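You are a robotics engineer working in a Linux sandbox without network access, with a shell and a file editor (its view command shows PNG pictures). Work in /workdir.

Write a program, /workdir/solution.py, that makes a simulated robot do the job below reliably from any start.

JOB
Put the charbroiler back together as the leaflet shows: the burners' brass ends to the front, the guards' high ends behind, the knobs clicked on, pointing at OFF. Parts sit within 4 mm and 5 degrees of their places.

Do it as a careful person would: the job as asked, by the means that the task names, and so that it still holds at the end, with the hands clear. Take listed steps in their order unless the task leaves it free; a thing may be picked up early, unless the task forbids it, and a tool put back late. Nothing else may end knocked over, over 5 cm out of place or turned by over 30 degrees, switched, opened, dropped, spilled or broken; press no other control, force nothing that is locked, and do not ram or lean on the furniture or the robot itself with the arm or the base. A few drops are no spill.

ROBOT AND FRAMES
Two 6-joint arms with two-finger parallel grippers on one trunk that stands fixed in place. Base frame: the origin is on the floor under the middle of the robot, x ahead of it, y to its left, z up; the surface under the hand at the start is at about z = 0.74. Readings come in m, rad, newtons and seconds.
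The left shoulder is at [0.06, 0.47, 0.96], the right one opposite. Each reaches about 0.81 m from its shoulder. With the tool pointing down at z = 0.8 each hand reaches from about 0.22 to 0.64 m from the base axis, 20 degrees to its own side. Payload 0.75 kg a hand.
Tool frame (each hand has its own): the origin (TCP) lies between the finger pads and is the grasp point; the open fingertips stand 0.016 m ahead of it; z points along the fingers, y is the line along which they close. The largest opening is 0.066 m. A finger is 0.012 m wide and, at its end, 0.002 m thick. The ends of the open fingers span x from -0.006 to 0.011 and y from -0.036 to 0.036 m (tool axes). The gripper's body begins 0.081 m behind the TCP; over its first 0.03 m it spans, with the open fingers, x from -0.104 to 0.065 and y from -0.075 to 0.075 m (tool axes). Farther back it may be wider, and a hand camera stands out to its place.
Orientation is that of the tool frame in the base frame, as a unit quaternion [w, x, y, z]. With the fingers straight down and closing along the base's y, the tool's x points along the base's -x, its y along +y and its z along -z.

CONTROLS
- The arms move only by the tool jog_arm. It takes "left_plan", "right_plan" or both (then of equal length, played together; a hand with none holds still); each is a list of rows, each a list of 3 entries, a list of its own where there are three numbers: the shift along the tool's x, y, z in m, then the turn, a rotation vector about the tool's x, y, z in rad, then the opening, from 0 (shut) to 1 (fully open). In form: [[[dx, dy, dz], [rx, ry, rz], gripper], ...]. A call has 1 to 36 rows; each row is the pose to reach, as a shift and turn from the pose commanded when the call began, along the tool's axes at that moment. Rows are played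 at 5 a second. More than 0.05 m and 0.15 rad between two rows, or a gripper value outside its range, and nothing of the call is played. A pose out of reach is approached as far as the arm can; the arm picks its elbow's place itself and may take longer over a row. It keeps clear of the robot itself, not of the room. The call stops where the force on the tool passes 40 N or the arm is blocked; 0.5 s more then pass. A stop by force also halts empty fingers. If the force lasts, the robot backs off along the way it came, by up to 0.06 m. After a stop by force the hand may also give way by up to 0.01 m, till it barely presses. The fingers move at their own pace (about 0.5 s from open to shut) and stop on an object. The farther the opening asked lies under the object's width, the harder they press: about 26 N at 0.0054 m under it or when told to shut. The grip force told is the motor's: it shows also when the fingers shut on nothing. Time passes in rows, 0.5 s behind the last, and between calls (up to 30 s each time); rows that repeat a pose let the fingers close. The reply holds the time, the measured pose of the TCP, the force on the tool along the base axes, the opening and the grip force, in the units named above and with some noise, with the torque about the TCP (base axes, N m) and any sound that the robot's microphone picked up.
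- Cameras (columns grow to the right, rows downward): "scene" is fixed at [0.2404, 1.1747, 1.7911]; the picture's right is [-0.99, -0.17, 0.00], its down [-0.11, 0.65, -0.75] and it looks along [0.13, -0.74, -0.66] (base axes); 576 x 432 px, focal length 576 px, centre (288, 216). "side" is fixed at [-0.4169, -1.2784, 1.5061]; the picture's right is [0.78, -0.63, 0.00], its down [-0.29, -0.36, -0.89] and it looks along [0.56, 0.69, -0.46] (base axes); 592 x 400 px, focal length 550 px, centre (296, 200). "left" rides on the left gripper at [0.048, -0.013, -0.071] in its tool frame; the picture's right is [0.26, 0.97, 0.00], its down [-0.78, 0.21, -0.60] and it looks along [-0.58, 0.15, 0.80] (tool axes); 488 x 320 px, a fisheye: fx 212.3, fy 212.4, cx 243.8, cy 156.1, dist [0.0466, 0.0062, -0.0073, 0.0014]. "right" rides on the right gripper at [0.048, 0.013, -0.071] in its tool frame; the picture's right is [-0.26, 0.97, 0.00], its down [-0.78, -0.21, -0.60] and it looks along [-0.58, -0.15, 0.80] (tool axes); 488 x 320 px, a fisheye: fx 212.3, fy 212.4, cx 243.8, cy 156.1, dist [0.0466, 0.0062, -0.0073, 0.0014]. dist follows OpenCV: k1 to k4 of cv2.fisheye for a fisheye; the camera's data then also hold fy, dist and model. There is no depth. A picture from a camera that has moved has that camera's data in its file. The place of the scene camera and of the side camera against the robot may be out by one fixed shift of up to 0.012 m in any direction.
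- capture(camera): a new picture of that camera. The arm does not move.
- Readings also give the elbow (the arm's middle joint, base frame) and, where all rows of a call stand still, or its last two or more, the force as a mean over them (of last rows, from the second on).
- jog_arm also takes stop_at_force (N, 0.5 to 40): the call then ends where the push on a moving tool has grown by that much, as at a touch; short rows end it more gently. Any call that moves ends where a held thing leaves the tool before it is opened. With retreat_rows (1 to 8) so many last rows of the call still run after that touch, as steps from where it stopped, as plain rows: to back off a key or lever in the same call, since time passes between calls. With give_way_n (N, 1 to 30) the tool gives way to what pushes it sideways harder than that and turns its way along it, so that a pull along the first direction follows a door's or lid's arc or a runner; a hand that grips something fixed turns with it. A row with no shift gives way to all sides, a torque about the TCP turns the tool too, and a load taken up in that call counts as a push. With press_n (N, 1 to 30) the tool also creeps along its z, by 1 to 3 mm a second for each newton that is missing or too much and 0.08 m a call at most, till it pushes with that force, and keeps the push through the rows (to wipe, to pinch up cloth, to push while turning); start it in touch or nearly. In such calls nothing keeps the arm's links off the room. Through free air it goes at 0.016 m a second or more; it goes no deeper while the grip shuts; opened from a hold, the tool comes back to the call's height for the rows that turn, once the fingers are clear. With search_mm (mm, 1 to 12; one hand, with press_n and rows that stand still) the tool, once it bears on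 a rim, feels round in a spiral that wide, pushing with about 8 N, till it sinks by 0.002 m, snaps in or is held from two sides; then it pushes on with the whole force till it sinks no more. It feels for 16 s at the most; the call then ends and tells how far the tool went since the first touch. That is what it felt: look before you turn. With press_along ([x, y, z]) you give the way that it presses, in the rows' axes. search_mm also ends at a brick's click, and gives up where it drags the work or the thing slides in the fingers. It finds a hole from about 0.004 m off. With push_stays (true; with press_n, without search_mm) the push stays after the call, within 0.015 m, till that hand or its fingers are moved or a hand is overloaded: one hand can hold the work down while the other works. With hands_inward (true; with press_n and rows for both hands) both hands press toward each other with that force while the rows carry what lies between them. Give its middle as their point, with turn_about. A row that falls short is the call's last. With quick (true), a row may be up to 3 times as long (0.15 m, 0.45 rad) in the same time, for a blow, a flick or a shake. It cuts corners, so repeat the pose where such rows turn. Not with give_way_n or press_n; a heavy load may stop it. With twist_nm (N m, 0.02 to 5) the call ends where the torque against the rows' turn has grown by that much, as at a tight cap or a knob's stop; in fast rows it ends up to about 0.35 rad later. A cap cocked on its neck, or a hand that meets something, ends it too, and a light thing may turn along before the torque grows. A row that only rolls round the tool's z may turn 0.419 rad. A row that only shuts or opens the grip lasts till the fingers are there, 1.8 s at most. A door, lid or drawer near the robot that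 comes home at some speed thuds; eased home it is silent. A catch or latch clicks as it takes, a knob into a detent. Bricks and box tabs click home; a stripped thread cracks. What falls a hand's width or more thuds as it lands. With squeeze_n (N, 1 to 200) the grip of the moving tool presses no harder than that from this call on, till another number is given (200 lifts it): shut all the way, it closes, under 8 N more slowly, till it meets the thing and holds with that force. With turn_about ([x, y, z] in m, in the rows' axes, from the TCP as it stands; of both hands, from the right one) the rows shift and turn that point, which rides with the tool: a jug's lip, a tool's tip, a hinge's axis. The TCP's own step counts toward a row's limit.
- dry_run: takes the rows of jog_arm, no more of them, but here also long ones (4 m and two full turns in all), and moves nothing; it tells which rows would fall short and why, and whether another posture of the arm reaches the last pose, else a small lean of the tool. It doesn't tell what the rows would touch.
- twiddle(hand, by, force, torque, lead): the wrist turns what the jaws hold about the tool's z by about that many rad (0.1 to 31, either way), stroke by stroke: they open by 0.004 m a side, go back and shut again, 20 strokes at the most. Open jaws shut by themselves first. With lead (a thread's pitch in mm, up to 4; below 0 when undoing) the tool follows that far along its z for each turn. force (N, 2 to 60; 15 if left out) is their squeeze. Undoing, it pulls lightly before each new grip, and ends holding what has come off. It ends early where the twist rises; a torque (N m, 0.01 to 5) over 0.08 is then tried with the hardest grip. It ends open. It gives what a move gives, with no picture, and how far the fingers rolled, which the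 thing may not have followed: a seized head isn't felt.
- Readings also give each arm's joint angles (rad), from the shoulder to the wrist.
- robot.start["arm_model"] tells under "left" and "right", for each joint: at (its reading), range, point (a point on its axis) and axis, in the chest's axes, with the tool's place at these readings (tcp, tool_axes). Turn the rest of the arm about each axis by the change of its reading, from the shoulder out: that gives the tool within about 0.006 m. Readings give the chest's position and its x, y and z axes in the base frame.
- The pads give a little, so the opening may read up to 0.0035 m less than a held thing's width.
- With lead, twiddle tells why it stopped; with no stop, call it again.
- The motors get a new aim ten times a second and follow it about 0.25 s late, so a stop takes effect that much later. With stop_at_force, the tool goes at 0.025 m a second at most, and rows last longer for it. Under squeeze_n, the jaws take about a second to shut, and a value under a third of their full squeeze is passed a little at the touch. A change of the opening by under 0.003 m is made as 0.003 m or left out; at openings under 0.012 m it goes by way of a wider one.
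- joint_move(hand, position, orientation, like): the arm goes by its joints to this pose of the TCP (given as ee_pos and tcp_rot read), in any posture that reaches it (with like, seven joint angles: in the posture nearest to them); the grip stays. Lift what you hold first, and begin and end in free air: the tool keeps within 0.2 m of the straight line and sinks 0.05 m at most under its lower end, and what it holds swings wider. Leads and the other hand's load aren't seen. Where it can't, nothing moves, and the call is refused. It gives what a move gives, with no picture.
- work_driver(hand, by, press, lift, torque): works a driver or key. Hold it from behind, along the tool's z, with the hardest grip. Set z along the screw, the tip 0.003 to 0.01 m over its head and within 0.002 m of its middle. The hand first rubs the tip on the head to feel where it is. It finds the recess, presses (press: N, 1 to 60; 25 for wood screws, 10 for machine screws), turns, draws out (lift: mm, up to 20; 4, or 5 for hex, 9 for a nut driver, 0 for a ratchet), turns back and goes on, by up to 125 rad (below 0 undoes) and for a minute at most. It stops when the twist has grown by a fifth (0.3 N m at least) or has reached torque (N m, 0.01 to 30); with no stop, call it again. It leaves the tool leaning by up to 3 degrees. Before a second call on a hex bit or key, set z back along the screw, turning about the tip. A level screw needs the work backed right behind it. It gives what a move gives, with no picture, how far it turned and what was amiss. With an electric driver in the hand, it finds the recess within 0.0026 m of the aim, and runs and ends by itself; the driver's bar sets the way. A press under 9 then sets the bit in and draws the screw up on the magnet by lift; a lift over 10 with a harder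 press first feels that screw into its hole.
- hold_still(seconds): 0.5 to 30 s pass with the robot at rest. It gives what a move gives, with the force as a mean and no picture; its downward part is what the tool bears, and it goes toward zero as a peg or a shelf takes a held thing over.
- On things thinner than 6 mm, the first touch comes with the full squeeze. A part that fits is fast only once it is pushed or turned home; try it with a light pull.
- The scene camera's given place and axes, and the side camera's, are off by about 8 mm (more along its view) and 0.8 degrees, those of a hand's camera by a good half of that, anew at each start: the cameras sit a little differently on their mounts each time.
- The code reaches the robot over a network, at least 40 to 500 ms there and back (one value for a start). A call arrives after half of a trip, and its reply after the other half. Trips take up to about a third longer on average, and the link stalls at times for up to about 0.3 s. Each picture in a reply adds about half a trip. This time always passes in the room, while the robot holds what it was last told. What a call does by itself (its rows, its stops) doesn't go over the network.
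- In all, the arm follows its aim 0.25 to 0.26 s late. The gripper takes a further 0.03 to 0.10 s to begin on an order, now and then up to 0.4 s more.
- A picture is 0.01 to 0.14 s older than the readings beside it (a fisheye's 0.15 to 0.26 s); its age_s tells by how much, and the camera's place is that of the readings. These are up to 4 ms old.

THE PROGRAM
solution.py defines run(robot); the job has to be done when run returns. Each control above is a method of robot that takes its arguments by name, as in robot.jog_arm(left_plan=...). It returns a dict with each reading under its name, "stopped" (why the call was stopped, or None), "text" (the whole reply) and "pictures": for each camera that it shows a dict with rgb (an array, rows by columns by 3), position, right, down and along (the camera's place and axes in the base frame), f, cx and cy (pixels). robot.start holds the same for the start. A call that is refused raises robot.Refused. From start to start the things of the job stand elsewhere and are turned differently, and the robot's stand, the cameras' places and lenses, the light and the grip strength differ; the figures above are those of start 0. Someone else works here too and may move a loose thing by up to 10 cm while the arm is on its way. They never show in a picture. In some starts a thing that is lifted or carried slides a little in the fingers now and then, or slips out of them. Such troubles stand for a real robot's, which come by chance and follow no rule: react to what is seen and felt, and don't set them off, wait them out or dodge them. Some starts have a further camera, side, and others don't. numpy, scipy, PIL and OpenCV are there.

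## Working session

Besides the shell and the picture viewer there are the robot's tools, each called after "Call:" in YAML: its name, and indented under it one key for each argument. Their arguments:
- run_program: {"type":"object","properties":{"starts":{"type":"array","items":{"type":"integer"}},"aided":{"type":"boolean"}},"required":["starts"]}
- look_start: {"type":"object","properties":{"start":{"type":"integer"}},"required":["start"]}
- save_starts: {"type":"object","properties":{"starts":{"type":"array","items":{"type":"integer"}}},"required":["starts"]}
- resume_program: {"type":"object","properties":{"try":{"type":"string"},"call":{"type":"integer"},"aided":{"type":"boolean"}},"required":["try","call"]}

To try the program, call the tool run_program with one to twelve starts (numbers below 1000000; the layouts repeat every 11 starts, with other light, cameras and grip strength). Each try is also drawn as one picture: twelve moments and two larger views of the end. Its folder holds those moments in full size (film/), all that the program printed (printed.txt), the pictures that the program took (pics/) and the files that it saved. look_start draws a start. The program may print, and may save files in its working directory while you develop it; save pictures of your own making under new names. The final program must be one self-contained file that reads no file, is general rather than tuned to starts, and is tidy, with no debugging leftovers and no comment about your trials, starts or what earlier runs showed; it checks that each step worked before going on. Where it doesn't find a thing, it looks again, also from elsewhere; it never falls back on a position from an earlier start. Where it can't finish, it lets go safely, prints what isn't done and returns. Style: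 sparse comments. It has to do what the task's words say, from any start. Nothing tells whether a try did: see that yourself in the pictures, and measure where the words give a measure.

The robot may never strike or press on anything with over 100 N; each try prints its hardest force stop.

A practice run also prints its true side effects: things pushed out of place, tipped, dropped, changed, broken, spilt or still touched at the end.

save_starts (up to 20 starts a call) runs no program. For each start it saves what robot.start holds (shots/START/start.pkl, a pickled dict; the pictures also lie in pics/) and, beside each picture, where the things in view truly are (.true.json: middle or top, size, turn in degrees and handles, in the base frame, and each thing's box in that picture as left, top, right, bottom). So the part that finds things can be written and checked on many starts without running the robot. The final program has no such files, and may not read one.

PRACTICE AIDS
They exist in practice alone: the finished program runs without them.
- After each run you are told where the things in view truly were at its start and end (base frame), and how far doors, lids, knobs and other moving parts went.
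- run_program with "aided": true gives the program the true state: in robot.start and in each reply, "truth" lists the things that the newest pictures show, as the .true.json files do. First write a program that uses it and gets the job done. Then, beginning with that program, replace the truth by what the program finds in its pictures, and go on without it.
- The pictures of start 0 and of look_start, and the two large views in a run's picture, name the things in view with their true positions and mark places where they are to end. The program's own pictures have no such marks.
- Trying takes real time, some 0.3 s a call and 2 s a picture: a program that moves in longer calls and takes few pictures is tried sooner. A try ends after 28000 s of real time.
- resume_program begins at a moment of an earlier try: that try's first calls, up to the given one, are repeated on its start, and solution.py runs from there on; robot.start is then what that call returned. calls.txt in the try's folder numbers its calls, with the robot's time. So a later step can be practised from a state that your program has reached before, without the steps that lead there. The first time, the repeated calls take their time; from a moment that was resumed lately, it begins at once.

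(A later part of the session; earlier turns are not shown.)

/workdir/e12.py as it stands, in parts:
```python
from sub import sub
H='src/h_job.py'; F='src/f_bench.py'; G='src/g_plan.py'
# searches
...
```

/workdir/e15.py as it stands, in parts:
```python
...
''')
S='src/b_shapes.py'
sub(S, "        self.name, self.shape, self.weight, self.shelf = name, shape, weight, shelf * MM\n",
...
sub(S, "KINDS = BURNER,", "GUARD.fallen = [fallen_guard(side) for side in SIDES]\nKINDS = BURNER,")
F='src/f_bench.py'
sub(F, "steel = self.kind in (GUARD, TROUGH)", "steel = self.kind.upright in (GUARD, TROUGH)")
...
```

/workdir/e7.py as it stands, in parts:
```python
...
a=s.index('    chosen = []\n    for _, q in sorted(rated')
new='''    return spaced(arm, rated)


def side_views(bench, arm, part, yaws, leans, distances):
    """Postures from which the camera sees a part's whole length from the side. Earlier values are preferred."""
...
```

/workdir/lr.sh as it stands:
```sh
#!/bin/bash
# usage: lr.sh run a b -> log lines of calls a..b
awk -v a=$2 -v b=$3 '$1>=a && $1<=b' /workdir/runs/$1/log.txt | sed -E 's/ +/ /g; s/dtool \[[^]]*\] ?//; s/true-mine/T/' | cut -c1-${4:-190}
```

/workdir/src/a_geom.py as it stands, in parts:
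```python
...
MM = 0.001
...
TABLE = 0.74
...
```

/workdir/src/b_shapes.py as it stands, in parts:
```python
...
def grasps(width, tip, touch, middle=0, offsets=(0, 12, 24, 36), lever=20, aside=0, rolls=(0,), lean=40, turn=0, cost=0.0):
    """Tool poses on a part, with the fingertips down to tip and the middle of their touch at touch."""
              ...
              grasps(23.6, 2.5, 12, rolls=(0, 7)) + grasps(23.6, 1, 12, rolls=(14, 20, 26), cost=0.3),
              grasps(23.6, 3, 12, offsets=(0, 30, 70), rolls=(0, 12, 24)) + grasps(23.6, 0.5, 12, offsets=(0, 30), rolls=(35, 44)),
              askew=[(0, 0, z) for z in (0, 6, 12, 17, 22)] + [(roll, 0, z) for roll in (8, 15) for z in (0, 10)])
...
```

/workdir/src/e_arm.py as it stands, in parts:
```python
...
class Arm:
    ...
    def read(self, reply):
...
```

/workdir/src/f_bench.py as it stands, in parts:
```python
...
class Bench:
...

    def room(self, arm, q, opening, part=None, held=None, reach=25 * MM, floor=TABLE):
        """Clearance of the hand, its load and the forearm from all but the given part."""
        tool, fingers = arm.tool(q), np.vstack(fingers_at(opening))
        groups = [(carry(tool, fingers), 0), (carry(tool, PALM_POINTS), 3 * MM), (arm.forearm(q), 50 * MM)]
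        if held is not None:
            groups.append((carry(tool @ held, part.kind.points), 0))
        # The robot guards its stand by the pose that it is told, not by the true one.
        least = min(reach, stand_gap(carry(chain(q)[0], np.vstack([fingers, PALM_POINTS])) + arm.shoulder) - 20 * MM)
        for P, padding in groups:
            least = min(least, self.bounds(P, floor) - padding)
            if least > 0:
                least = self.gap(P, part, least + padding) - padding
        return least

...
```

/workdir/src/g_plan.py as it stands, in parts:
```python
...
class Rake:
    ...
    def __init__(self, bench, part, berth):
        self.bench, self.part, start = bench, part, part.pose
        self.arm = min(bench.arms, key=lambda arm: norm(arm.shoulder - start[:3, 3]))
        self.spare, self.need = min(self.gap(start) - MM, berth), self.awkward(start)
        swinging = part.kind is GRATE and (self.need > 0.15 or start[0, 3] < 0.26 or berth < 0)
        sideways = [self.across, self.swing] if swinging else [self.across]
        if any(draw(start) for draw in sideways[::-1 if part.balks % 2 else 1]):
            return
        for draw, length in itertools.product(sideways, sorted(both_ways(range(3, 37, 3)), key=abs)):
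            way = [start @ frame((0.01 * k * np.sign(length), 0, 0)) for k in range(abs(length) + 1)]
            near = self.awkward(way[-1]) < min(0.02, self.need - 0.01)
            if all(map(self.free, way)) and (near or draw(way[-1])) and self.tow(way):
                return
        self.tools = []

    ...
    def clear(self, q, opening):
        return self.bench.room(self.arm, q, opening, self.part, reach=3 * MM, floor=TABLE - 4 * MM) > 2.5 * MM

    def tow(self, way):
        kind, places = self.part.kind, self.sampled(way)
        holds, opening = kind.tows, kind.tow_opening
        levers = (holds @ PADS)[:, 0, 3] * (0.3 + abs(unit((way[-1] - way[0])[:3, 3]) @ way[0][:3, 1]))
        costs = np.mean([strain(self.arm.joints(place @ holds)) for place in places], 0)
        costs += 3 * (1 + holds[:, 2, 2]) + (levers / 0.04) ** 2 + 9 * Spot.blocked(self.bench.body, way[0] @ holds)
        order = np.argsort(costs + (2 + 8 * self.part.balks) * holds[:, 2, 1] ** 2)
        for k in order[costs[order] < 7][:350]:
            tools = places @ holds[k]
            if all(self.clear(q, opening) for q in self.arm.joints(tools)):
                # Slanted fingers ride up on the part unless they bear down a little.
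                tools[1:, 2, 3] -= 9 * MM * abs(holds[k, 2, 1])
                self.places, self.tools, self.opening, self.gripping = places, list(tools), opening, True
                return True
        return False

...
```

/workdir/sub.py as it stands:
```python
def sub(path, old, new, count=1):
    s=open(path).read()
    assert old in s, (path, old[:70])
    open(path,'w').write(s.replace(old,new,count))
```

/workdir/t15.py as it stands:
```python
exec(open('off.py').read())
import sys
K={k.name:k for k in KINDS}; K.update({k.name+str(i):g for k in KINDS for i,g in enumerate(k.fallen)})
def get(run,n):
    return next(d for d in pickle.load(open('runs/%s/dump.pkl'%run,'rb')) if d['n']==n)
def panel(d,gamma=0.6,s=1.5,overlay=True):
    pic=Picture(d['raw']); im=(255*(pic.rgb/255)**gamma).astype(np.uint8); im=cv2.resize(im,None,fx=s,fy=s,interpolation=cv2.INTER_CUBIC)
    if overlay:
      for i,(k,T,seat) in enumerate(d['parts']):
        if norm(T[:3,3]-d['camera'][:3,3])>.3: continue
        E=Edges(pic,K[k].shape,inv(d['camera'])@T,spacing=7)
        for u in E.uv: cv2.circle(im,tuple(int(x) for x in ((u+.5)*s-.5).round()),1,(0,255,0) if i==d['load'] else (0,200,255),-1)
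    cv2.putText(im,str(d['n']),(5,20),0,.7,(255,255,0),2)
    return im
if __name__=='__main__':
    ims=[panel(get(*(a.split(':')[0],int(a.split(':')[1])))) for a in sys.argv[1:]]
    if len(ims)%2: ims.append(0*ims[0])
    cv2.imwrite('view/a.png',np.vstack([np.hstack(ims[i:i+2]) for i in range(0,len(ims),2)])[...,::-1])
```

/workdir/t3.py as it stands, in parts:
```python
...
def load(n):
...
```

```bash
cd /workdir; python3 - <<'E'
from sub import sub
sub('src/b_shapes.py',"grasps(23.6, 0.5, 12, offsets=(0, 30), rolls=(35, 44)),","grasps(23.6, 1, 12, offsets=(0, 40, 80), rolls=(35, 44), lean=16),")
sub('src/f_bench.py',"def room(self, arm, q, opening, part=None, held=None, reach=25 * MM, floor=TABLE):","def room(self, arm, q, opening, part=None, held=None, reach=25 * MM, floor=TABLE, guarded=20 * MM):")
sub('src/f_bench.py',"+ arm.shoulder) - 20 * MM)","+ arm.shoulder) - guarded)")
sub('src/g_plan.py',"""        self.bench, self.part, start = bench, part, part.pose
""","""        self.bench, self.part, self.daring, start = bench, part, berth < 0, part.pose
""")
sub('src/g_plan.py',"or start[0, 3] < 0.26 or berth < 0)","or start[0, 3] < 0.26 or self.daring)")
sub('src/g_plan.py',"        return self.bench.room(self.arm, q, opening, self.part, reach=3 * MM, floor=TABLE - 4 * MM) > 2.5 * MM",
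"""        guarded = (13 if self.daring else 20) * MM
        return self.bench.room(self.arm, q, opening, self.part, None, 3 * MM, TABLE - 4 * MM, guarded) > 2.5 * MM""")
sub('src/g_plan.py',"for k in order[costs[order] < 7][:350]:","for k in order[costs[order] < (16 if self.daring else 7)][:350]:")
E
OMP_NUM_THREADS=1 python3 t73.py | head -3; cat rs.sh; cat dev/resume.py 2>/dev/null | head -40; ls dev
```

```text
13 []
3 []
-3 (array([0.317, 0.401, 0.74 ]), np.float64(-35.0), np.float64(-13.049272852406832))
#!/bin/bash
# usage: rs.sh kinds_more run:call ...  -> debug build that resumes
k=$1; shift
{ cat dev/dbg.py; echo "KINDS_MORE = $k"; echo -n "RESUME = ["; for a in "$@"; do echo -n "('${a%%:*}', ${a##*:}), "; done; echo "]"; cat dev/resume.py; [ -f dev/extra.py ] && cat dev/extra.py; } > dev/_r.py
./build.sh dev/_r.py


def main(robot):
    global JOB, W
    def when(run, n): return float([l.split()[1] for l in open('/workdir/runs/%s/calls.txt' % run) if l.split()[0] == str(n)][0])
    run, n = min(RESUME, key=lambda r: abs(when(*r) - robot.start['time_s']))
    D = pickle.load(open('/workdir/runs/%s/snaps.pkl' % run, 'rb')); ALL = pickle.load(open('/workdir/runs/%s/dump.pkl' % run, 'rb'))
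    S = [s for s in D['snaps'] if s['n'] == n and s['why'] in ('advance', 'trouble')][0]; W = D['W']
    robot.start = dict(robot.start, pictures={h: next(d['raw'] for d in ALL if d['hand'] == h) for h in HANDS})
    job = JOB = Job(robot); B = job.bench; B.body, B.far, B.wide = S['body'], S['far'], S['wide']
    for name, T, seat, level, home in S['parts']:
        p = Part(GUISES[name], T); p.seat, p.level, p.home = seat, level, home; B.parts.append(p)
    for a, d, l, more in zip(B.arms, S['arms'], S['loads'], S.get('more', [None] * 2)):
        a.__dict__.update(d); a.part = None if l is None else B.parts[l]
        if more: a.play.__dict__.update(more[0]); a.sights = more[1]
        else: a.sights = [(x['q'], x['camera'], np.linalg.inv(2 * a.SCATTER)) for x in ALL if x['hand'] == a.hand and x['n'] <= n]
        a.play.weight = a.part.kind.weight if a.part else 0
    for p, rested in zip(B.parts, S.get('rested', [])): p.rested = rested
    del ALL
    B.proven = [np.array([(B.far[s], s * (B.wide - .02), .75) for s in SIDES])]
    log('RESUME', run, n)
    if S.get('lost') is not None: job.attempt(job.recover, Lost(B.parts[S['lost']], 'lost'))
    for kind in [k for k in KINDS if job.free_seats(k)][:KINDS_MORE]:
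        if not job.install(kind): break
_r.py
dbg.py
e1.py
e2.py
e3.py
e4.py
e5.py
e6.py
e7.py
e8.py
extra_topple.txt
finger_p.py
old_route.py
only.py
resume.py
shapes_p.py
xkin.py
xlib.py
```

```bash
cd /workdir; cat src/c_vision.py; sed -n 76,178p src/a_geom.py
```

```text
# ---------------------------------------------------------------- fitting models to pictures

class Picture:
    def __init__(self, data):
        self.rgb = data['rgb'].astype(np.float32)
        self.grey = self.rgb.mean(2)
        self.focal = np.array([data['f'], data.get('fy', data['f'])])
        self.centre = np.array([data['cx'], data['cy']])
        self.dist = data['dist'] if data.get('model') == 'fisheye' else None
        axes = Rotation.from_matrix(np.array([data['right'], data['down'], data['along']]).T).as_matrix()
        self.pose = frame(data['position'], axes)
        self.free = np.zeros(self.grey.shape, np.uint8)
        self.free[2:-2, 2:-2] = 1
        if self.dist is not None:
            v, u = np.indices(self.grey.shape)
            self.free[np.hypot(u - self.centre[0], v - self.centre[1]) > 0.485 * self.grey.shape[1]] = 0
        fine = np.abs(self.grey - cv2.GaussianBlur(self.grey, (0, 0), 1.5))
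        self.layers = None
        self.noise = 1.5 * np.median(fine[self.free > 0]) + 0.2

    def project(self, P):
        if self.dist is None:
            return P[..., :2] / np.maximum(P[..., 2:], 1e-3) * self.focal + self.centre
        r = np.maximum(np.hypot(P[..., 0], P[..., 1]), 1e-9)
        a = np.minimum(np.arctan2(r, P[..., 2]), 1.5)
        k, a2 = self.dist, a * a
        scale = a * (1 + a2 * (k[0] + a2 * (k[1] + a2 * (k[2] + a2 * k[3])))) / r
        return P[..., :2] * scale[..., None] * self.focal + self.centre

    def tones(self):
        """Per pixel: log brightness, and how dark and how warm it is beside the pale table."""
        if self.layers is None:
            smooth = cv2.GaussianBlur(self.rgb, (0, 0), 0.7) + 4
            grey = smooth.mean(2)
            hue = (smooth[..., 0] - smooth[..., 2]) / grey
            seen = self.free > 0
            pale = np.percentile(grey[seen], 70)
            neutral = np.median(hue[seen & (grey > pale)])
            dark = np.clip((0.6 - grey / pale) / 0.25, 0, 1)
            warm = np.clip((hue - neutral - 0.08) / 0.15, 0, 1) * np.clip((grey / pale - 0.2) / 0.1, 0, 1)
            warm = np.maximum(warm, np.clip((grey - 240) / 12, 0, 1))
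            self.layers = np.dstack([np.log(grey), dark * (1 - warm), warm]).astype(np.float32)
        return self.layers

    def hide(self, P, margin):
        """Takes what lies behind points (in the camera's frame) out of the picture."""
        outline = cv2.convexHull(np.clip(self.project(P), -2000, 2000).astype(np.int32))
        cv2.fillConvexPoly(self.free, outline, 0)
        cv2.polylines(self.free, [outline], True, 0, 2 * margin)

    def read(self, layer, uv):
        grid = uv.reshape(-1, uv.shape[-2], 2).astype(np.float32)
        values = cv2.remap(layer, grid, None, cv2.INTER_LINEAR, borderMode=cv2.BORDER_REPLICATE)
        return values.reshape(uv.shape[:-1] + layer.shape[2:])

    def shows(self, uv):
        u, v = np.clip(np.rint(uv), 0, np.array(self.free.shape[::-1]) - 1).astype(int).reshape(-1, 2).T
        return self.free[v, u].reshape(uv.shape[:-1]) > 0


class Edges:
    """The edges of a shape that a picture should show at pose T (shape to camera)."""

    def __init__(self, pic, shape, T, others=(), backlit=False, spacing=3.0):
        self.pic, self.shape = pic, shape
        eye = inv(T)[:3, 3]
        uv = pic.project(carry(T, shape.P))
        sight = eye - shape.P
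        one, two = (shape.n1 * sight).sum(1) > 0, (shape.n2 * sight).sum(1) > 0
        facing = np.select([shape.kind == shape.ROUND, shape.kind == shape.MARK], [one != two, two], one | two)
        i = np.flatnonzero(facing & pic.shows(uv))
        cells = np.c_[shape.edge[i], uv[i] // spacing].astype(np.int64) @ (1 << 24, 1 << 12, 1)
        i = i[np.sort(np.unique(cells, return_index=True)[1])]
        lifted = shape.P[i] + shape.out[i] * 0.4 * MM
        hidden, backed = shape.crossed(lifted, eye) if len(i) else (np.zeros(0, bool),) * 2
        for other, pose in others:
            if len(i):
                into = inv(pose) @ T
                before, behind = other.crossed(carry(into, lifted), inv(pose)[:3, 3])
                hidden, backed = hidden | before, backed | behind
        rim = (one != two)[i] & ~backed & np.isin(shape.kind[i], (shape.CREASE, shape.ROUND))
        keep = ~hidden & (rim | (not shape.outline_only))
        self.index, self.rim = i[keep], rim[keep]
        i = self.index
        kind, tone = shape.kind[i], shape.tone[i]
        self.sign = np.where(kind == shape.MARK, np.where(tone == 'white', -1, 1), self.rim & (tone == 'iron') & backlit)
        self.outward = np.where((kind == shape.MARK)[:, None], shape.n1[i], shape.out[i])
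        self.edge = np.unique(shape.edge[i], return_inverse=True)[1]
        self.place(T)

    def __len__(self):
        return len(self.index)

    def place(self, T):
        P, R = self.shape.P[self.index], T[:3, :3]
        X = carry(T, P)
        self.uv = self.pic.project(X)
        slope = (self.pic.project(X[:, None] + 1e-5 * R.T) - self.uv[:, None]) / 1e-5
        self.along = unit(np.einsum('nk,nkc->nc', self.shape.T[self.index], slope))
        across = self.along[:, ::-1] * (1, -1)
        flip = np.einsum('nk,nkc,nc->n', self.outward, slope, across) < 0
        self.across = np.where(flip[:, None], -across, across)
        g = np.einsum('nkc,nc->nk', slope, self.across)
        self.J = np.c_[g, np.cross(P, g)]

    def evidence(self, reach, step):
        """Edge strength across each point, for offsets from -reach to reach pixels."""
        pad = int(round(3 / step))
        offsets = np.arange(-int(reach / step) - pad, int(reach / step) + pad + 1) * step
        line = self.uv[:, None] + self.across[:, None] * offsets[:, None]
        band = line[:, None] + self.along[:, None, None] * np.arange(-3, 3.1, 1.5)[:, None, None]
        values = self.pic.read(self.pic.rgb, band).mean(1)
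        first = gaussian_filter1d(values, 0.8 / step, axis=1, order=1) / step
        second = gaussian_filter1d(values - values.mean(1, keepdims=True), 1.0 / step, axis=1, order=2) / step ** 2
        strength = np.sqrt((first ** 2 + 1.5 * second ** 2).mean(2))
        signed = np.maximum(first.mean(2) * self.sign[:, None], 0)
        level = gaussian_filter1d(values.mean(2), 2 / step, axis=1)
        floor = 0.35 * self.pic.noise + 0.008 * level
        strength = np.where(self.sign[:, None] != 0, signed, strength)
        floor = np.where(self.sign[:, None] != 0, floor + 0.04 * level, floor)
        inner = slice(pad, -pad)
        return offsets[inner], strength[:, inner], floor[:, inner], self.pic.shows(line)[:, inner]

    def match(self, window):
        """Offset of the likeliest edge near each point, and how clear it is (0 to 1)."""
        d, s, floor, shown = self.evidence(2.5 * window + 0.5, 0.5)
        peak = (s[:, 1:-1] >= s[:, :-2]) & (s[:, 1:-1] > s[:, 2:]) & shown[:, 1:-1]
        clear = (s ** 2 / (s ** 2 + 4 * floor ** 2))[:, 1:-1] * peak
        k = (clear * np.sqrt(s[:, 1:-1]) * np.exp(-0.5 * (d[1:-1] / window) ** 2)).argmax(1)
        n = np.arange(len(k))
        a, b, c = s[n, k], s[n, k + 1], s[n, k + 2]
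        return d[k + 1] + np.clip(0.25 * (c - a) / np.maximum(2 * b - a - c, 1e-6), -0.25, 0.25), clear[n, k]

    def weights(self, offset, clear, window):
        """Inverse variances; the points of one edge share its error."""
        w = clear / (1 + (offset / window) ** 2) ** 2
        bias = 0.25 ** 2 + (0.2 * MM * norm(self.J[:, :3], axis=1)) ** 2
        return w / (0.7 ** 2 + np.bincount(self.edge, clear)[self.edge] * bias / 2)

    def search(self, cov, rng, tries):
        """Twists within the covariance that lay the edges best on those of the picture."""
        root = np.linalg.cholesky(cov + 1e-14 * np.eye(6))
        A = self.J @ root
        reach = int(np.clip(3 * np.percentile(norm(A, axis=1), 80), 5, 45))
        _, s, floor, shown = self.evidence(reach, 1.0)
        table = s ** 2 / (s ** 2 + 9 * floor ** 2) * np.clip(s / gaussian_filter1d(s + 1e-3, 2.5, axis=1), 0, 1.6)
        table = (table - gaussian_filter1d(table, 6, axis=1)) * shown
        weight = 1 / np.sqrt(1 + np.bincount(self.edge)[self.edge] / 8)
        table = np.pad(table * weight[:, None], ((0, 0), (1, 1))).astype(np.float32)
        pick = rng.permutation(len(A))[:400]
        A, table = A[pick].astype(np.float32), table[pick]
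        rows = np.arange(len(A)) * table.shape[1]
        gain = 60 / weight[pick].sum()
        sharp = A.T @ A / len(A)
        z = (rng.standard_normal((tries, 6)) * 1.2).astype(np.float32)
        z[0] = 0
        for blur, keep in ((2.5, 60), (1.6, 40), (1.0, 20), (0.6, 10), (0.6, 10)):
            soft = gaussian_filter1d(table, blur, axis=1).ravel() * max(blur, 1)
            columns = np.clip(z @ A.T + (reach + 1.5), 0, 2 * reach + 2).astype(np.int32)
            score = gain * soft[columns + rows].sum(1) - 0.5 * (z ** 2).sum(1)
            order = np.argsort(-score)
            best = []
            while len(order) and len(best) < keep:
                best.append(z[order[0]])
                gap = z[order] - best[-1]
                order = order[((gap @ sharp) * gap).sum(1) > (0.8 * blur) ** 2]
            best = np.array(best)
            jitter = np.linalg.cholesky(np.linalg.inv(sharp / (0.45 * blur) ** 2 + 2 * np.eye(6)))
            z = np.vstack([best] * 60)
            z[len(best):] += rng.standard_normal((len(z) - len(best), 6)) @ jitter.T
        return best @ root.T


class Fit:
    """Pose of a shape in the camera's frame, from a guess with a covariance in the shape's own axes."""

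    def __init__(self, pic, shape, guess, cov, others=(), backlit=False, tries=3000, runs=2):
        self.pose, self.cov, self.info = guess, cov, np.zeros((6, 6))
        self.count = self.support = self.rim_support = 0
        self.surprise, self.merit = 0.0, -np.inf
        self.pull = np.zeros(6)
        edges = Edges(pic, shape, guess, others, backlit)
        if len(edges) < 12:
            return
        starts = edges.search(cov, np.random.default_rng(0), tries)[:runs] if tries else np.zeros((1, 6))
        prior = np.linalg.inv(cov + 1e-14 * np.eye(6))
        for start in starts:
            T = guess @ twist(start)
            edges = Edges(pic, shape, T, others, backlit)
            if len(edges) < 12:
                continue
            for window in (2.0, 1.4, 1.0, 1.0):
                offset, clear = edges.match(window)
                away = untwist(inv(guess) @ T)
                step = np.zeros(6)
                for _ in range(4):
                    w = edges.weights(offset - edges.J @ step, clear, window)
                    info = edges.J.T @ (edges.J * w[:, None])
                    step = np.linalg.solve(info + prior, edges.J.T @ (w * offset) - prior @ away)
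                T = T @ twist(step)
                left = offset - edges.J @ step
                edges.place(T)
            away = untwist(inv(guess) @ T)
            hit = clear * np.exp(-0.5 * (left / 0.8) ** 2)
            share = 1 / np.sqrt(1 + np.bincount(edges.edge)[edges.edge] / 8)
            support = hit @ share / share.sum()
            merit = 80 * support - 0.5 * away @ prior @ away
            if merit > self.merit:
                self.pose, self.info, self.cov = T, info, np.linalg.inv(info + prior)
                self.count, self.support, self.merit = len(edges), support, merit
                self.rim_support = hit[edges.rim].mean() if edges.rim.any() else 0
                self.surprise, self.pull = away @ prior @ away, prior @ away
                self.edges, self.hit = edges, hit


def unit(v):
    return v / np.maximum(norm(v, axis=-1, keepdims=True), 1e-12)


def yaw_of(T):
    return np.arctan2(T[1, 0], T[0, 0])


def wrap(a):
    return (a + np.pi) % (2 * np.pi) - np.pi


def spread(shift, turn):
    """Covariance of a twist from standard deviations in mm and degrees."""
    return np.diag(np.r_[np.broadcast_to(shift, 3) * MM, np.broadcast_to(turn, 3) * DEG] ** 2)


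# ---------------------------------------------------------------- solid models (given in mm)

def box(x0, x1, y0, y1, z0, z1):
    return np.array(list(itertools.product((x0, x1), (y0, y1), (z0, z1))), float)


def prism(axis, a, b, outline):
    return np.array([np.insert(np.array(p, float), axis, c) for c in (a, b) for p in outline])


def circle(u, v, r, n=20):
    return [(u + r * np.cos(a), v + r * np.sin(a)) for a in (np.arange(n) + 0.5) * 2 * np.pi / n]


class Shape:
    """Convex solids, each with a tone, and points along the edges that a picture may show."""
    CREASE, HOLLOW, ROUND, MARK = range(4)

    def __init__(self, solids, marks=(), step=2 * MM, outline_only=False):
        self.solids, self.marks, self.outline_only = solids, marks, outline_only
        self.corners = np.vstack([v for v, _ in solids] + [m[0] for m in marks]) * MM
        self.low, self.high = self.corners.min(0), self.corners.max(0)
        self.bounds = np.array([[v.min(0), v.max(0)] for v, _ in solids]) * MM
        self.tones = [tone for _, tone in solids]
        planes, edges, first = [], [], 0
        for v, tone in solids:
            hull = ConvexHull(v * MM)
            eq = hull.equations
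            planes.append(eq[np.unique(eq.round(4) + 0.0, axis=0, return_index=True)[1]])
            for f, others in enumerate(hull.neighbors):
                for g in others[others > f]:
                    bend = eq[f, :3] @ eq[g, :3]
                    if bend < 0.999:
                        a, b = np.intersect1d(hull.simplices[f], hull.simplices[g]) + first
                        edges.append((a, b, eq[f, :3], eq[g, :3], self.ROUND if bend > 0.9 else self.CREASE, tone))
            first += len(v)
        for v, tone in marks:
            up = unit(np.cross(v[1] - v[0], v[2] - v[1]))
            for k in range(len(v)):
                out = unit(np.cross(v[(k + 1) % len(v)] - v[k], up))
                edges.append((first + k, first + (k + 1) % len(v), out, up, self.MARK, tone))
            first += len(v)
        self.planes = np.vstack(planes)
        self.starts = np.cumsum([0] + [len(p) for p in planes[:-1]])
        a, b, n1, n2, kind, tone = (np.array(c) for c in zip(*edges))
        count = np.maximum(norm(self.corners[b] - self.corners[a], axis=1) // step, 1).astype(int)
        e = np.repeat(np.arange(len(a)), count)
        share = np.concatenate([(np.arange(n) + 0.5) / n for n in count])
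        P = self.corners[a[e]] + share[:, None] * (self.corners[b[e]] - self.corners[a[e]])
        out, side = unit(n1 + n2)[e], unit(n1 - n2)[e]
        beyond, one, two = (self.depth(P + 0.4 * MM * d) < 0 for d in (out, side, -side))
        kind = kind[e]
        mark, hollow = kind == self.MARK, beyond & (one != two) & (kind == self.CREASE)
        keep = mark | hollow | ~(beyond | one | two) | ((kind == self.ROUND) & ~beyond)
        kind[hollow] = self.HOLLOW
        out = np.where(hollow[:, None], np.where(one[:, None], -side, side), out)
        self.edge, self.share, self.ends = e[keep], share[keep], (a[e][keep], b[e][keep])
        self.P, self.out, self.kind, self.tone = P[keep], out[keep], kind[keep], tone[e][keep]
        self.n1, self.n2 = n1[e][keep], n2[e][keep]
        self.T = unit(self.corners[self.ends[1]] - self.corners[self.ends[0]])

    def moved(self, T):
        return Shape(*([(carry(T, v * MM) / MM, tone) for v, tone in items] for items in (self.solids, self.marks)))

    def depth(self, P):
        """How far points lie outside the nearest face plane; below zero inside."""
        return np.maximum.reduceat(P @ self.planes[:, :3].T + self.planes[:, 3], self.starts, 1).min(1)

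    def distance(self, P):
        gap = np.maximum(self.bounds[:, 0] - P[:, None], P[:, None] - self.bounds[:, 1])
        boxed = np.where((gap > 0).any(2), norm(np.maximum(gap, 0), axis=2), -1)
        faced = np.maximum.reduceat(P @ self.planes[:, :3].T + self.planes[:, 3], self.starts, 1)
        return np.maximum(boxed, faced).min(1)

    def crossed(self, P, eye):
        """Whether the sight line through each point meets a solid before it, and behind it."""
        height = (P @ self.planes[:, :3].T + self.planes[:, 3]).astype(np.float32)
        rate = ((eye - P) @ self.planes[:, :3].T).astype(np.float32)
        rate[np.abs(rate) < 1e-9] = 1e-9
        t = -height / rate
        enter = np.maximum.reduceat(np.where(rate < 0, t, -np.inf), self.starts, 1)
        leave = np.minimum.reduceat(np.where(rate > 0, t, np.inf), self.starts, 1)
        hit = enter < leave
        return (hit & (leave > 0) & (enter < 1)).any(1), (hit & (leave <= 0)).any(1)
```

```bash
cd /workdir; ./lr.sh 042_start75 172 230 40 | grep look | cut -d' ' -f2 | tr '\n' ' '; python3 - <<'E'
exec(open('t15.py').read().split("if __name__")[0])
D=pickle.load(open('runs/042_start75/dump.pkl','rb'))
print([t for t in D[-1]['truth'] if 'burner' in t['name']])
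D=[d for d in D if d['n']>172][:4]
cv2.imwrite('view/a.png',np.vstack([np.hstack([panel(d,overlay=False) for d in D[i:i+2]]) for i in (0,2)])[...,::-1])
E
```

```text
177 179 181 183 185 188 190 194 196 198 200 202 204 206 208 210 212 214 216 218 222 224 226 228 230 [{'name': 'tube burner', 'centre': [0.365, 0.029, 0.812], 'size': [0.024, 0.2, 0.024], 'yaw': -180.0, 'tilt': 180, 'foot_top_z': [0.8, 0.824]}, {'name': 'tube burner', 'centre': [0.52, 0.129, 0.802], 'size': [0.024, 0.2, 0.024], 'yaw': -90.0, 'tilt': 0, 'foot_top_z': [0.79, 0.814]}, {'name': 'tube burner', 'centre': [0.52, -0.052, 0.815], 'size': [0.024, 0.2, 0.024], 'yaw': -98.0, 'tilt': 20, 'foot_top_z': [0.792, 0.838]}]
```

View /workdir/view/a.png

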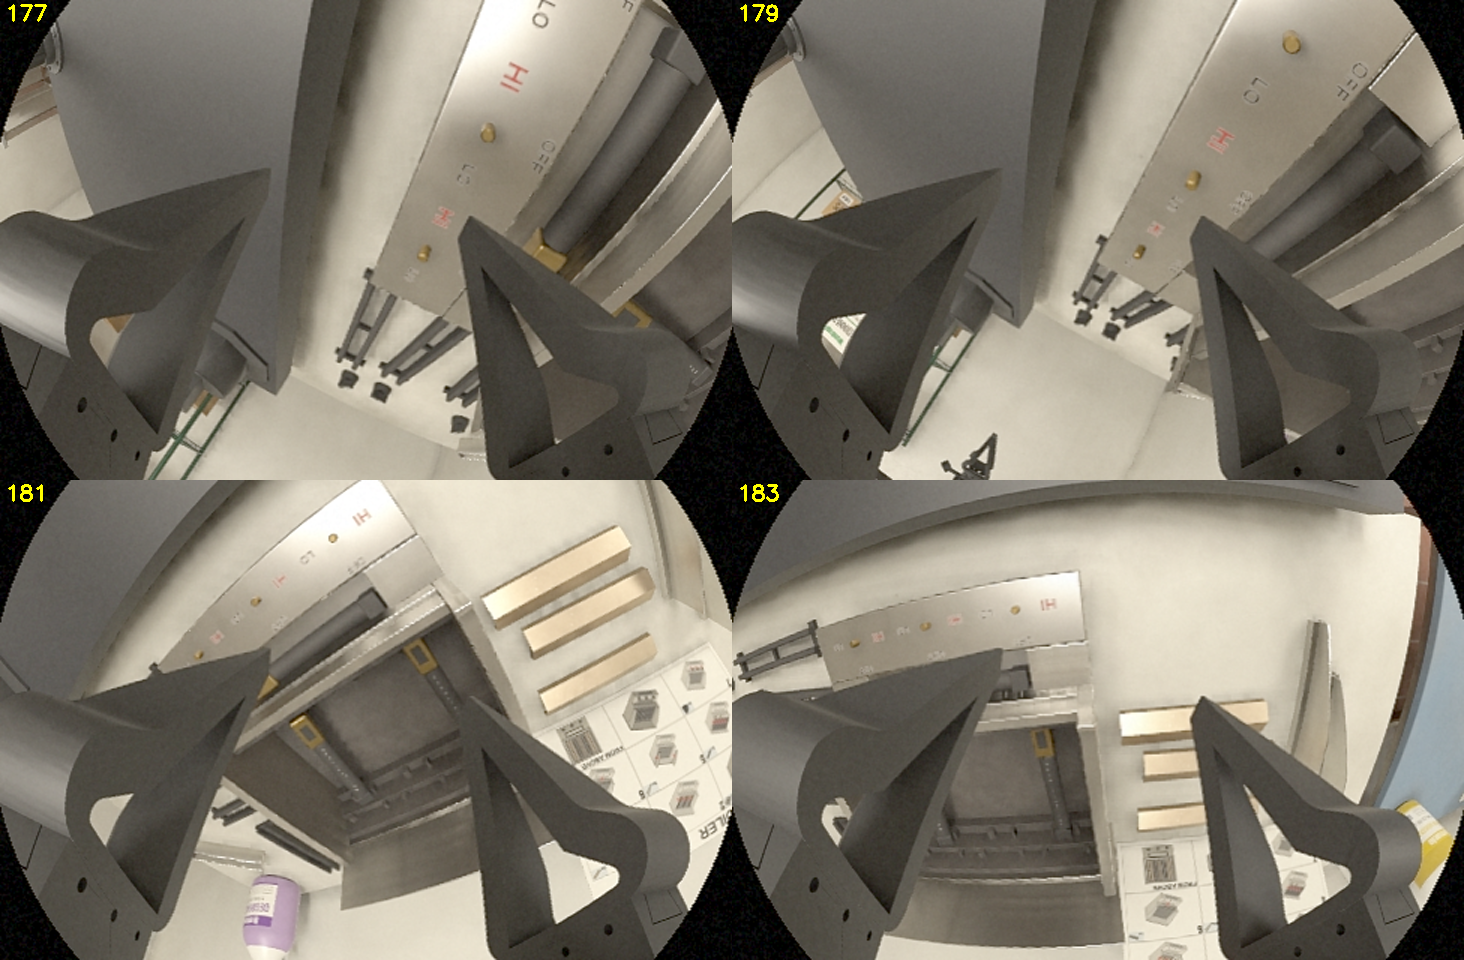

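```bash
cd /workdir && ls && wc -l src/*.py && cat build.sh && cat rs.sh
```

```text
arm1.py
ba0.pkl
ba0.py
ba1.pkl
ba1.py
ba2.pkl
ba2.py
ba3.pkl
ba3.py
build.sh
cal.pkl
cam.py
dev
e1.py
e10.py
e11.py
e12.py
e13.py
e14.py
e15.py
e2.py
e3.py
e4.py
e5.py
e6.py
e7.py
e8.py
e9.py
fba.pkl
fba.py
gen1.py
gen2.py
lag.py
lg.sh
loads.sh
lr.sh
lt.sh
mont.py
o1.txt
o2.txt
off.py
pics
rs.sh
runs
scan.py
shots
solution.py
src
src_bak032
src_bak041
src_bak043
src_bak044
src_bak047
start0
sub.py
t.py
t1.py
t10.py
t11.py
t12.py
t13.py
t14.py
t15.py
t16.py
t17.py
t18.py
t19.py
t2.py
t20.py
t21.py
t22.py
t23.py
t24.py
t25.py
t26.py
t27.py
t28.py
t29.py
t3.py
t30.py
t31.py
t32.py
t33.py
t34.py
t35.py
t36.py
t37.py
t38.py
t39.py
t4.py
t40.py
t41.py
t42.py
t43.py
t44.py
t45.py
t46.py
t47.py
t48.py
t49.py
t5.py
t50.py
t51.py
t52.py
t53.py
t54.py
t55.py
t56.py
t57.py
t58.py
t59.py
t6.py
t60.py
t61.py
t62.py
t63.sh
t64.py
t65.py
t66.py
t67.py
t68.py
t69.py
t7.py
t70.py
t72.py
t73.py
t8.py
t9.py
view
zoom.py
   178 src/a_geom.py
   209 src/b_shapes.py
   215 src/c_vision.py
   101 src/d_search.py
   335 src/e_arm.py
   354 src/f_bench.py
   431 src/g_plan.py
   525 src/h_job.py
  2348 total
#!/bin/bash
# usage: build.sh [extra files appended for experiments]
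cd /workdir; cat src/*.py "$@" > solution.py; python -c "import ast;ast.parse(open('solution.py').read())"; wc -l solution.py
#!/bin/bash
# usage: rs.sh kinds_more run:call ...  -> debug build that resumes
k=$1; shift
{ cat dev/dbg.py; echo "KINDS_MORE = $k"; echo -n "RESUME = ["; for a in "$@"; do echo -n "('${a%%:*}', ${a##*:}), "; done; echo "]"; cat dev/resume.py; [ -f dev/extra.py ] && cat dev/extra.py; } > dev/_r.py
./build.sh dev/_r.py
```

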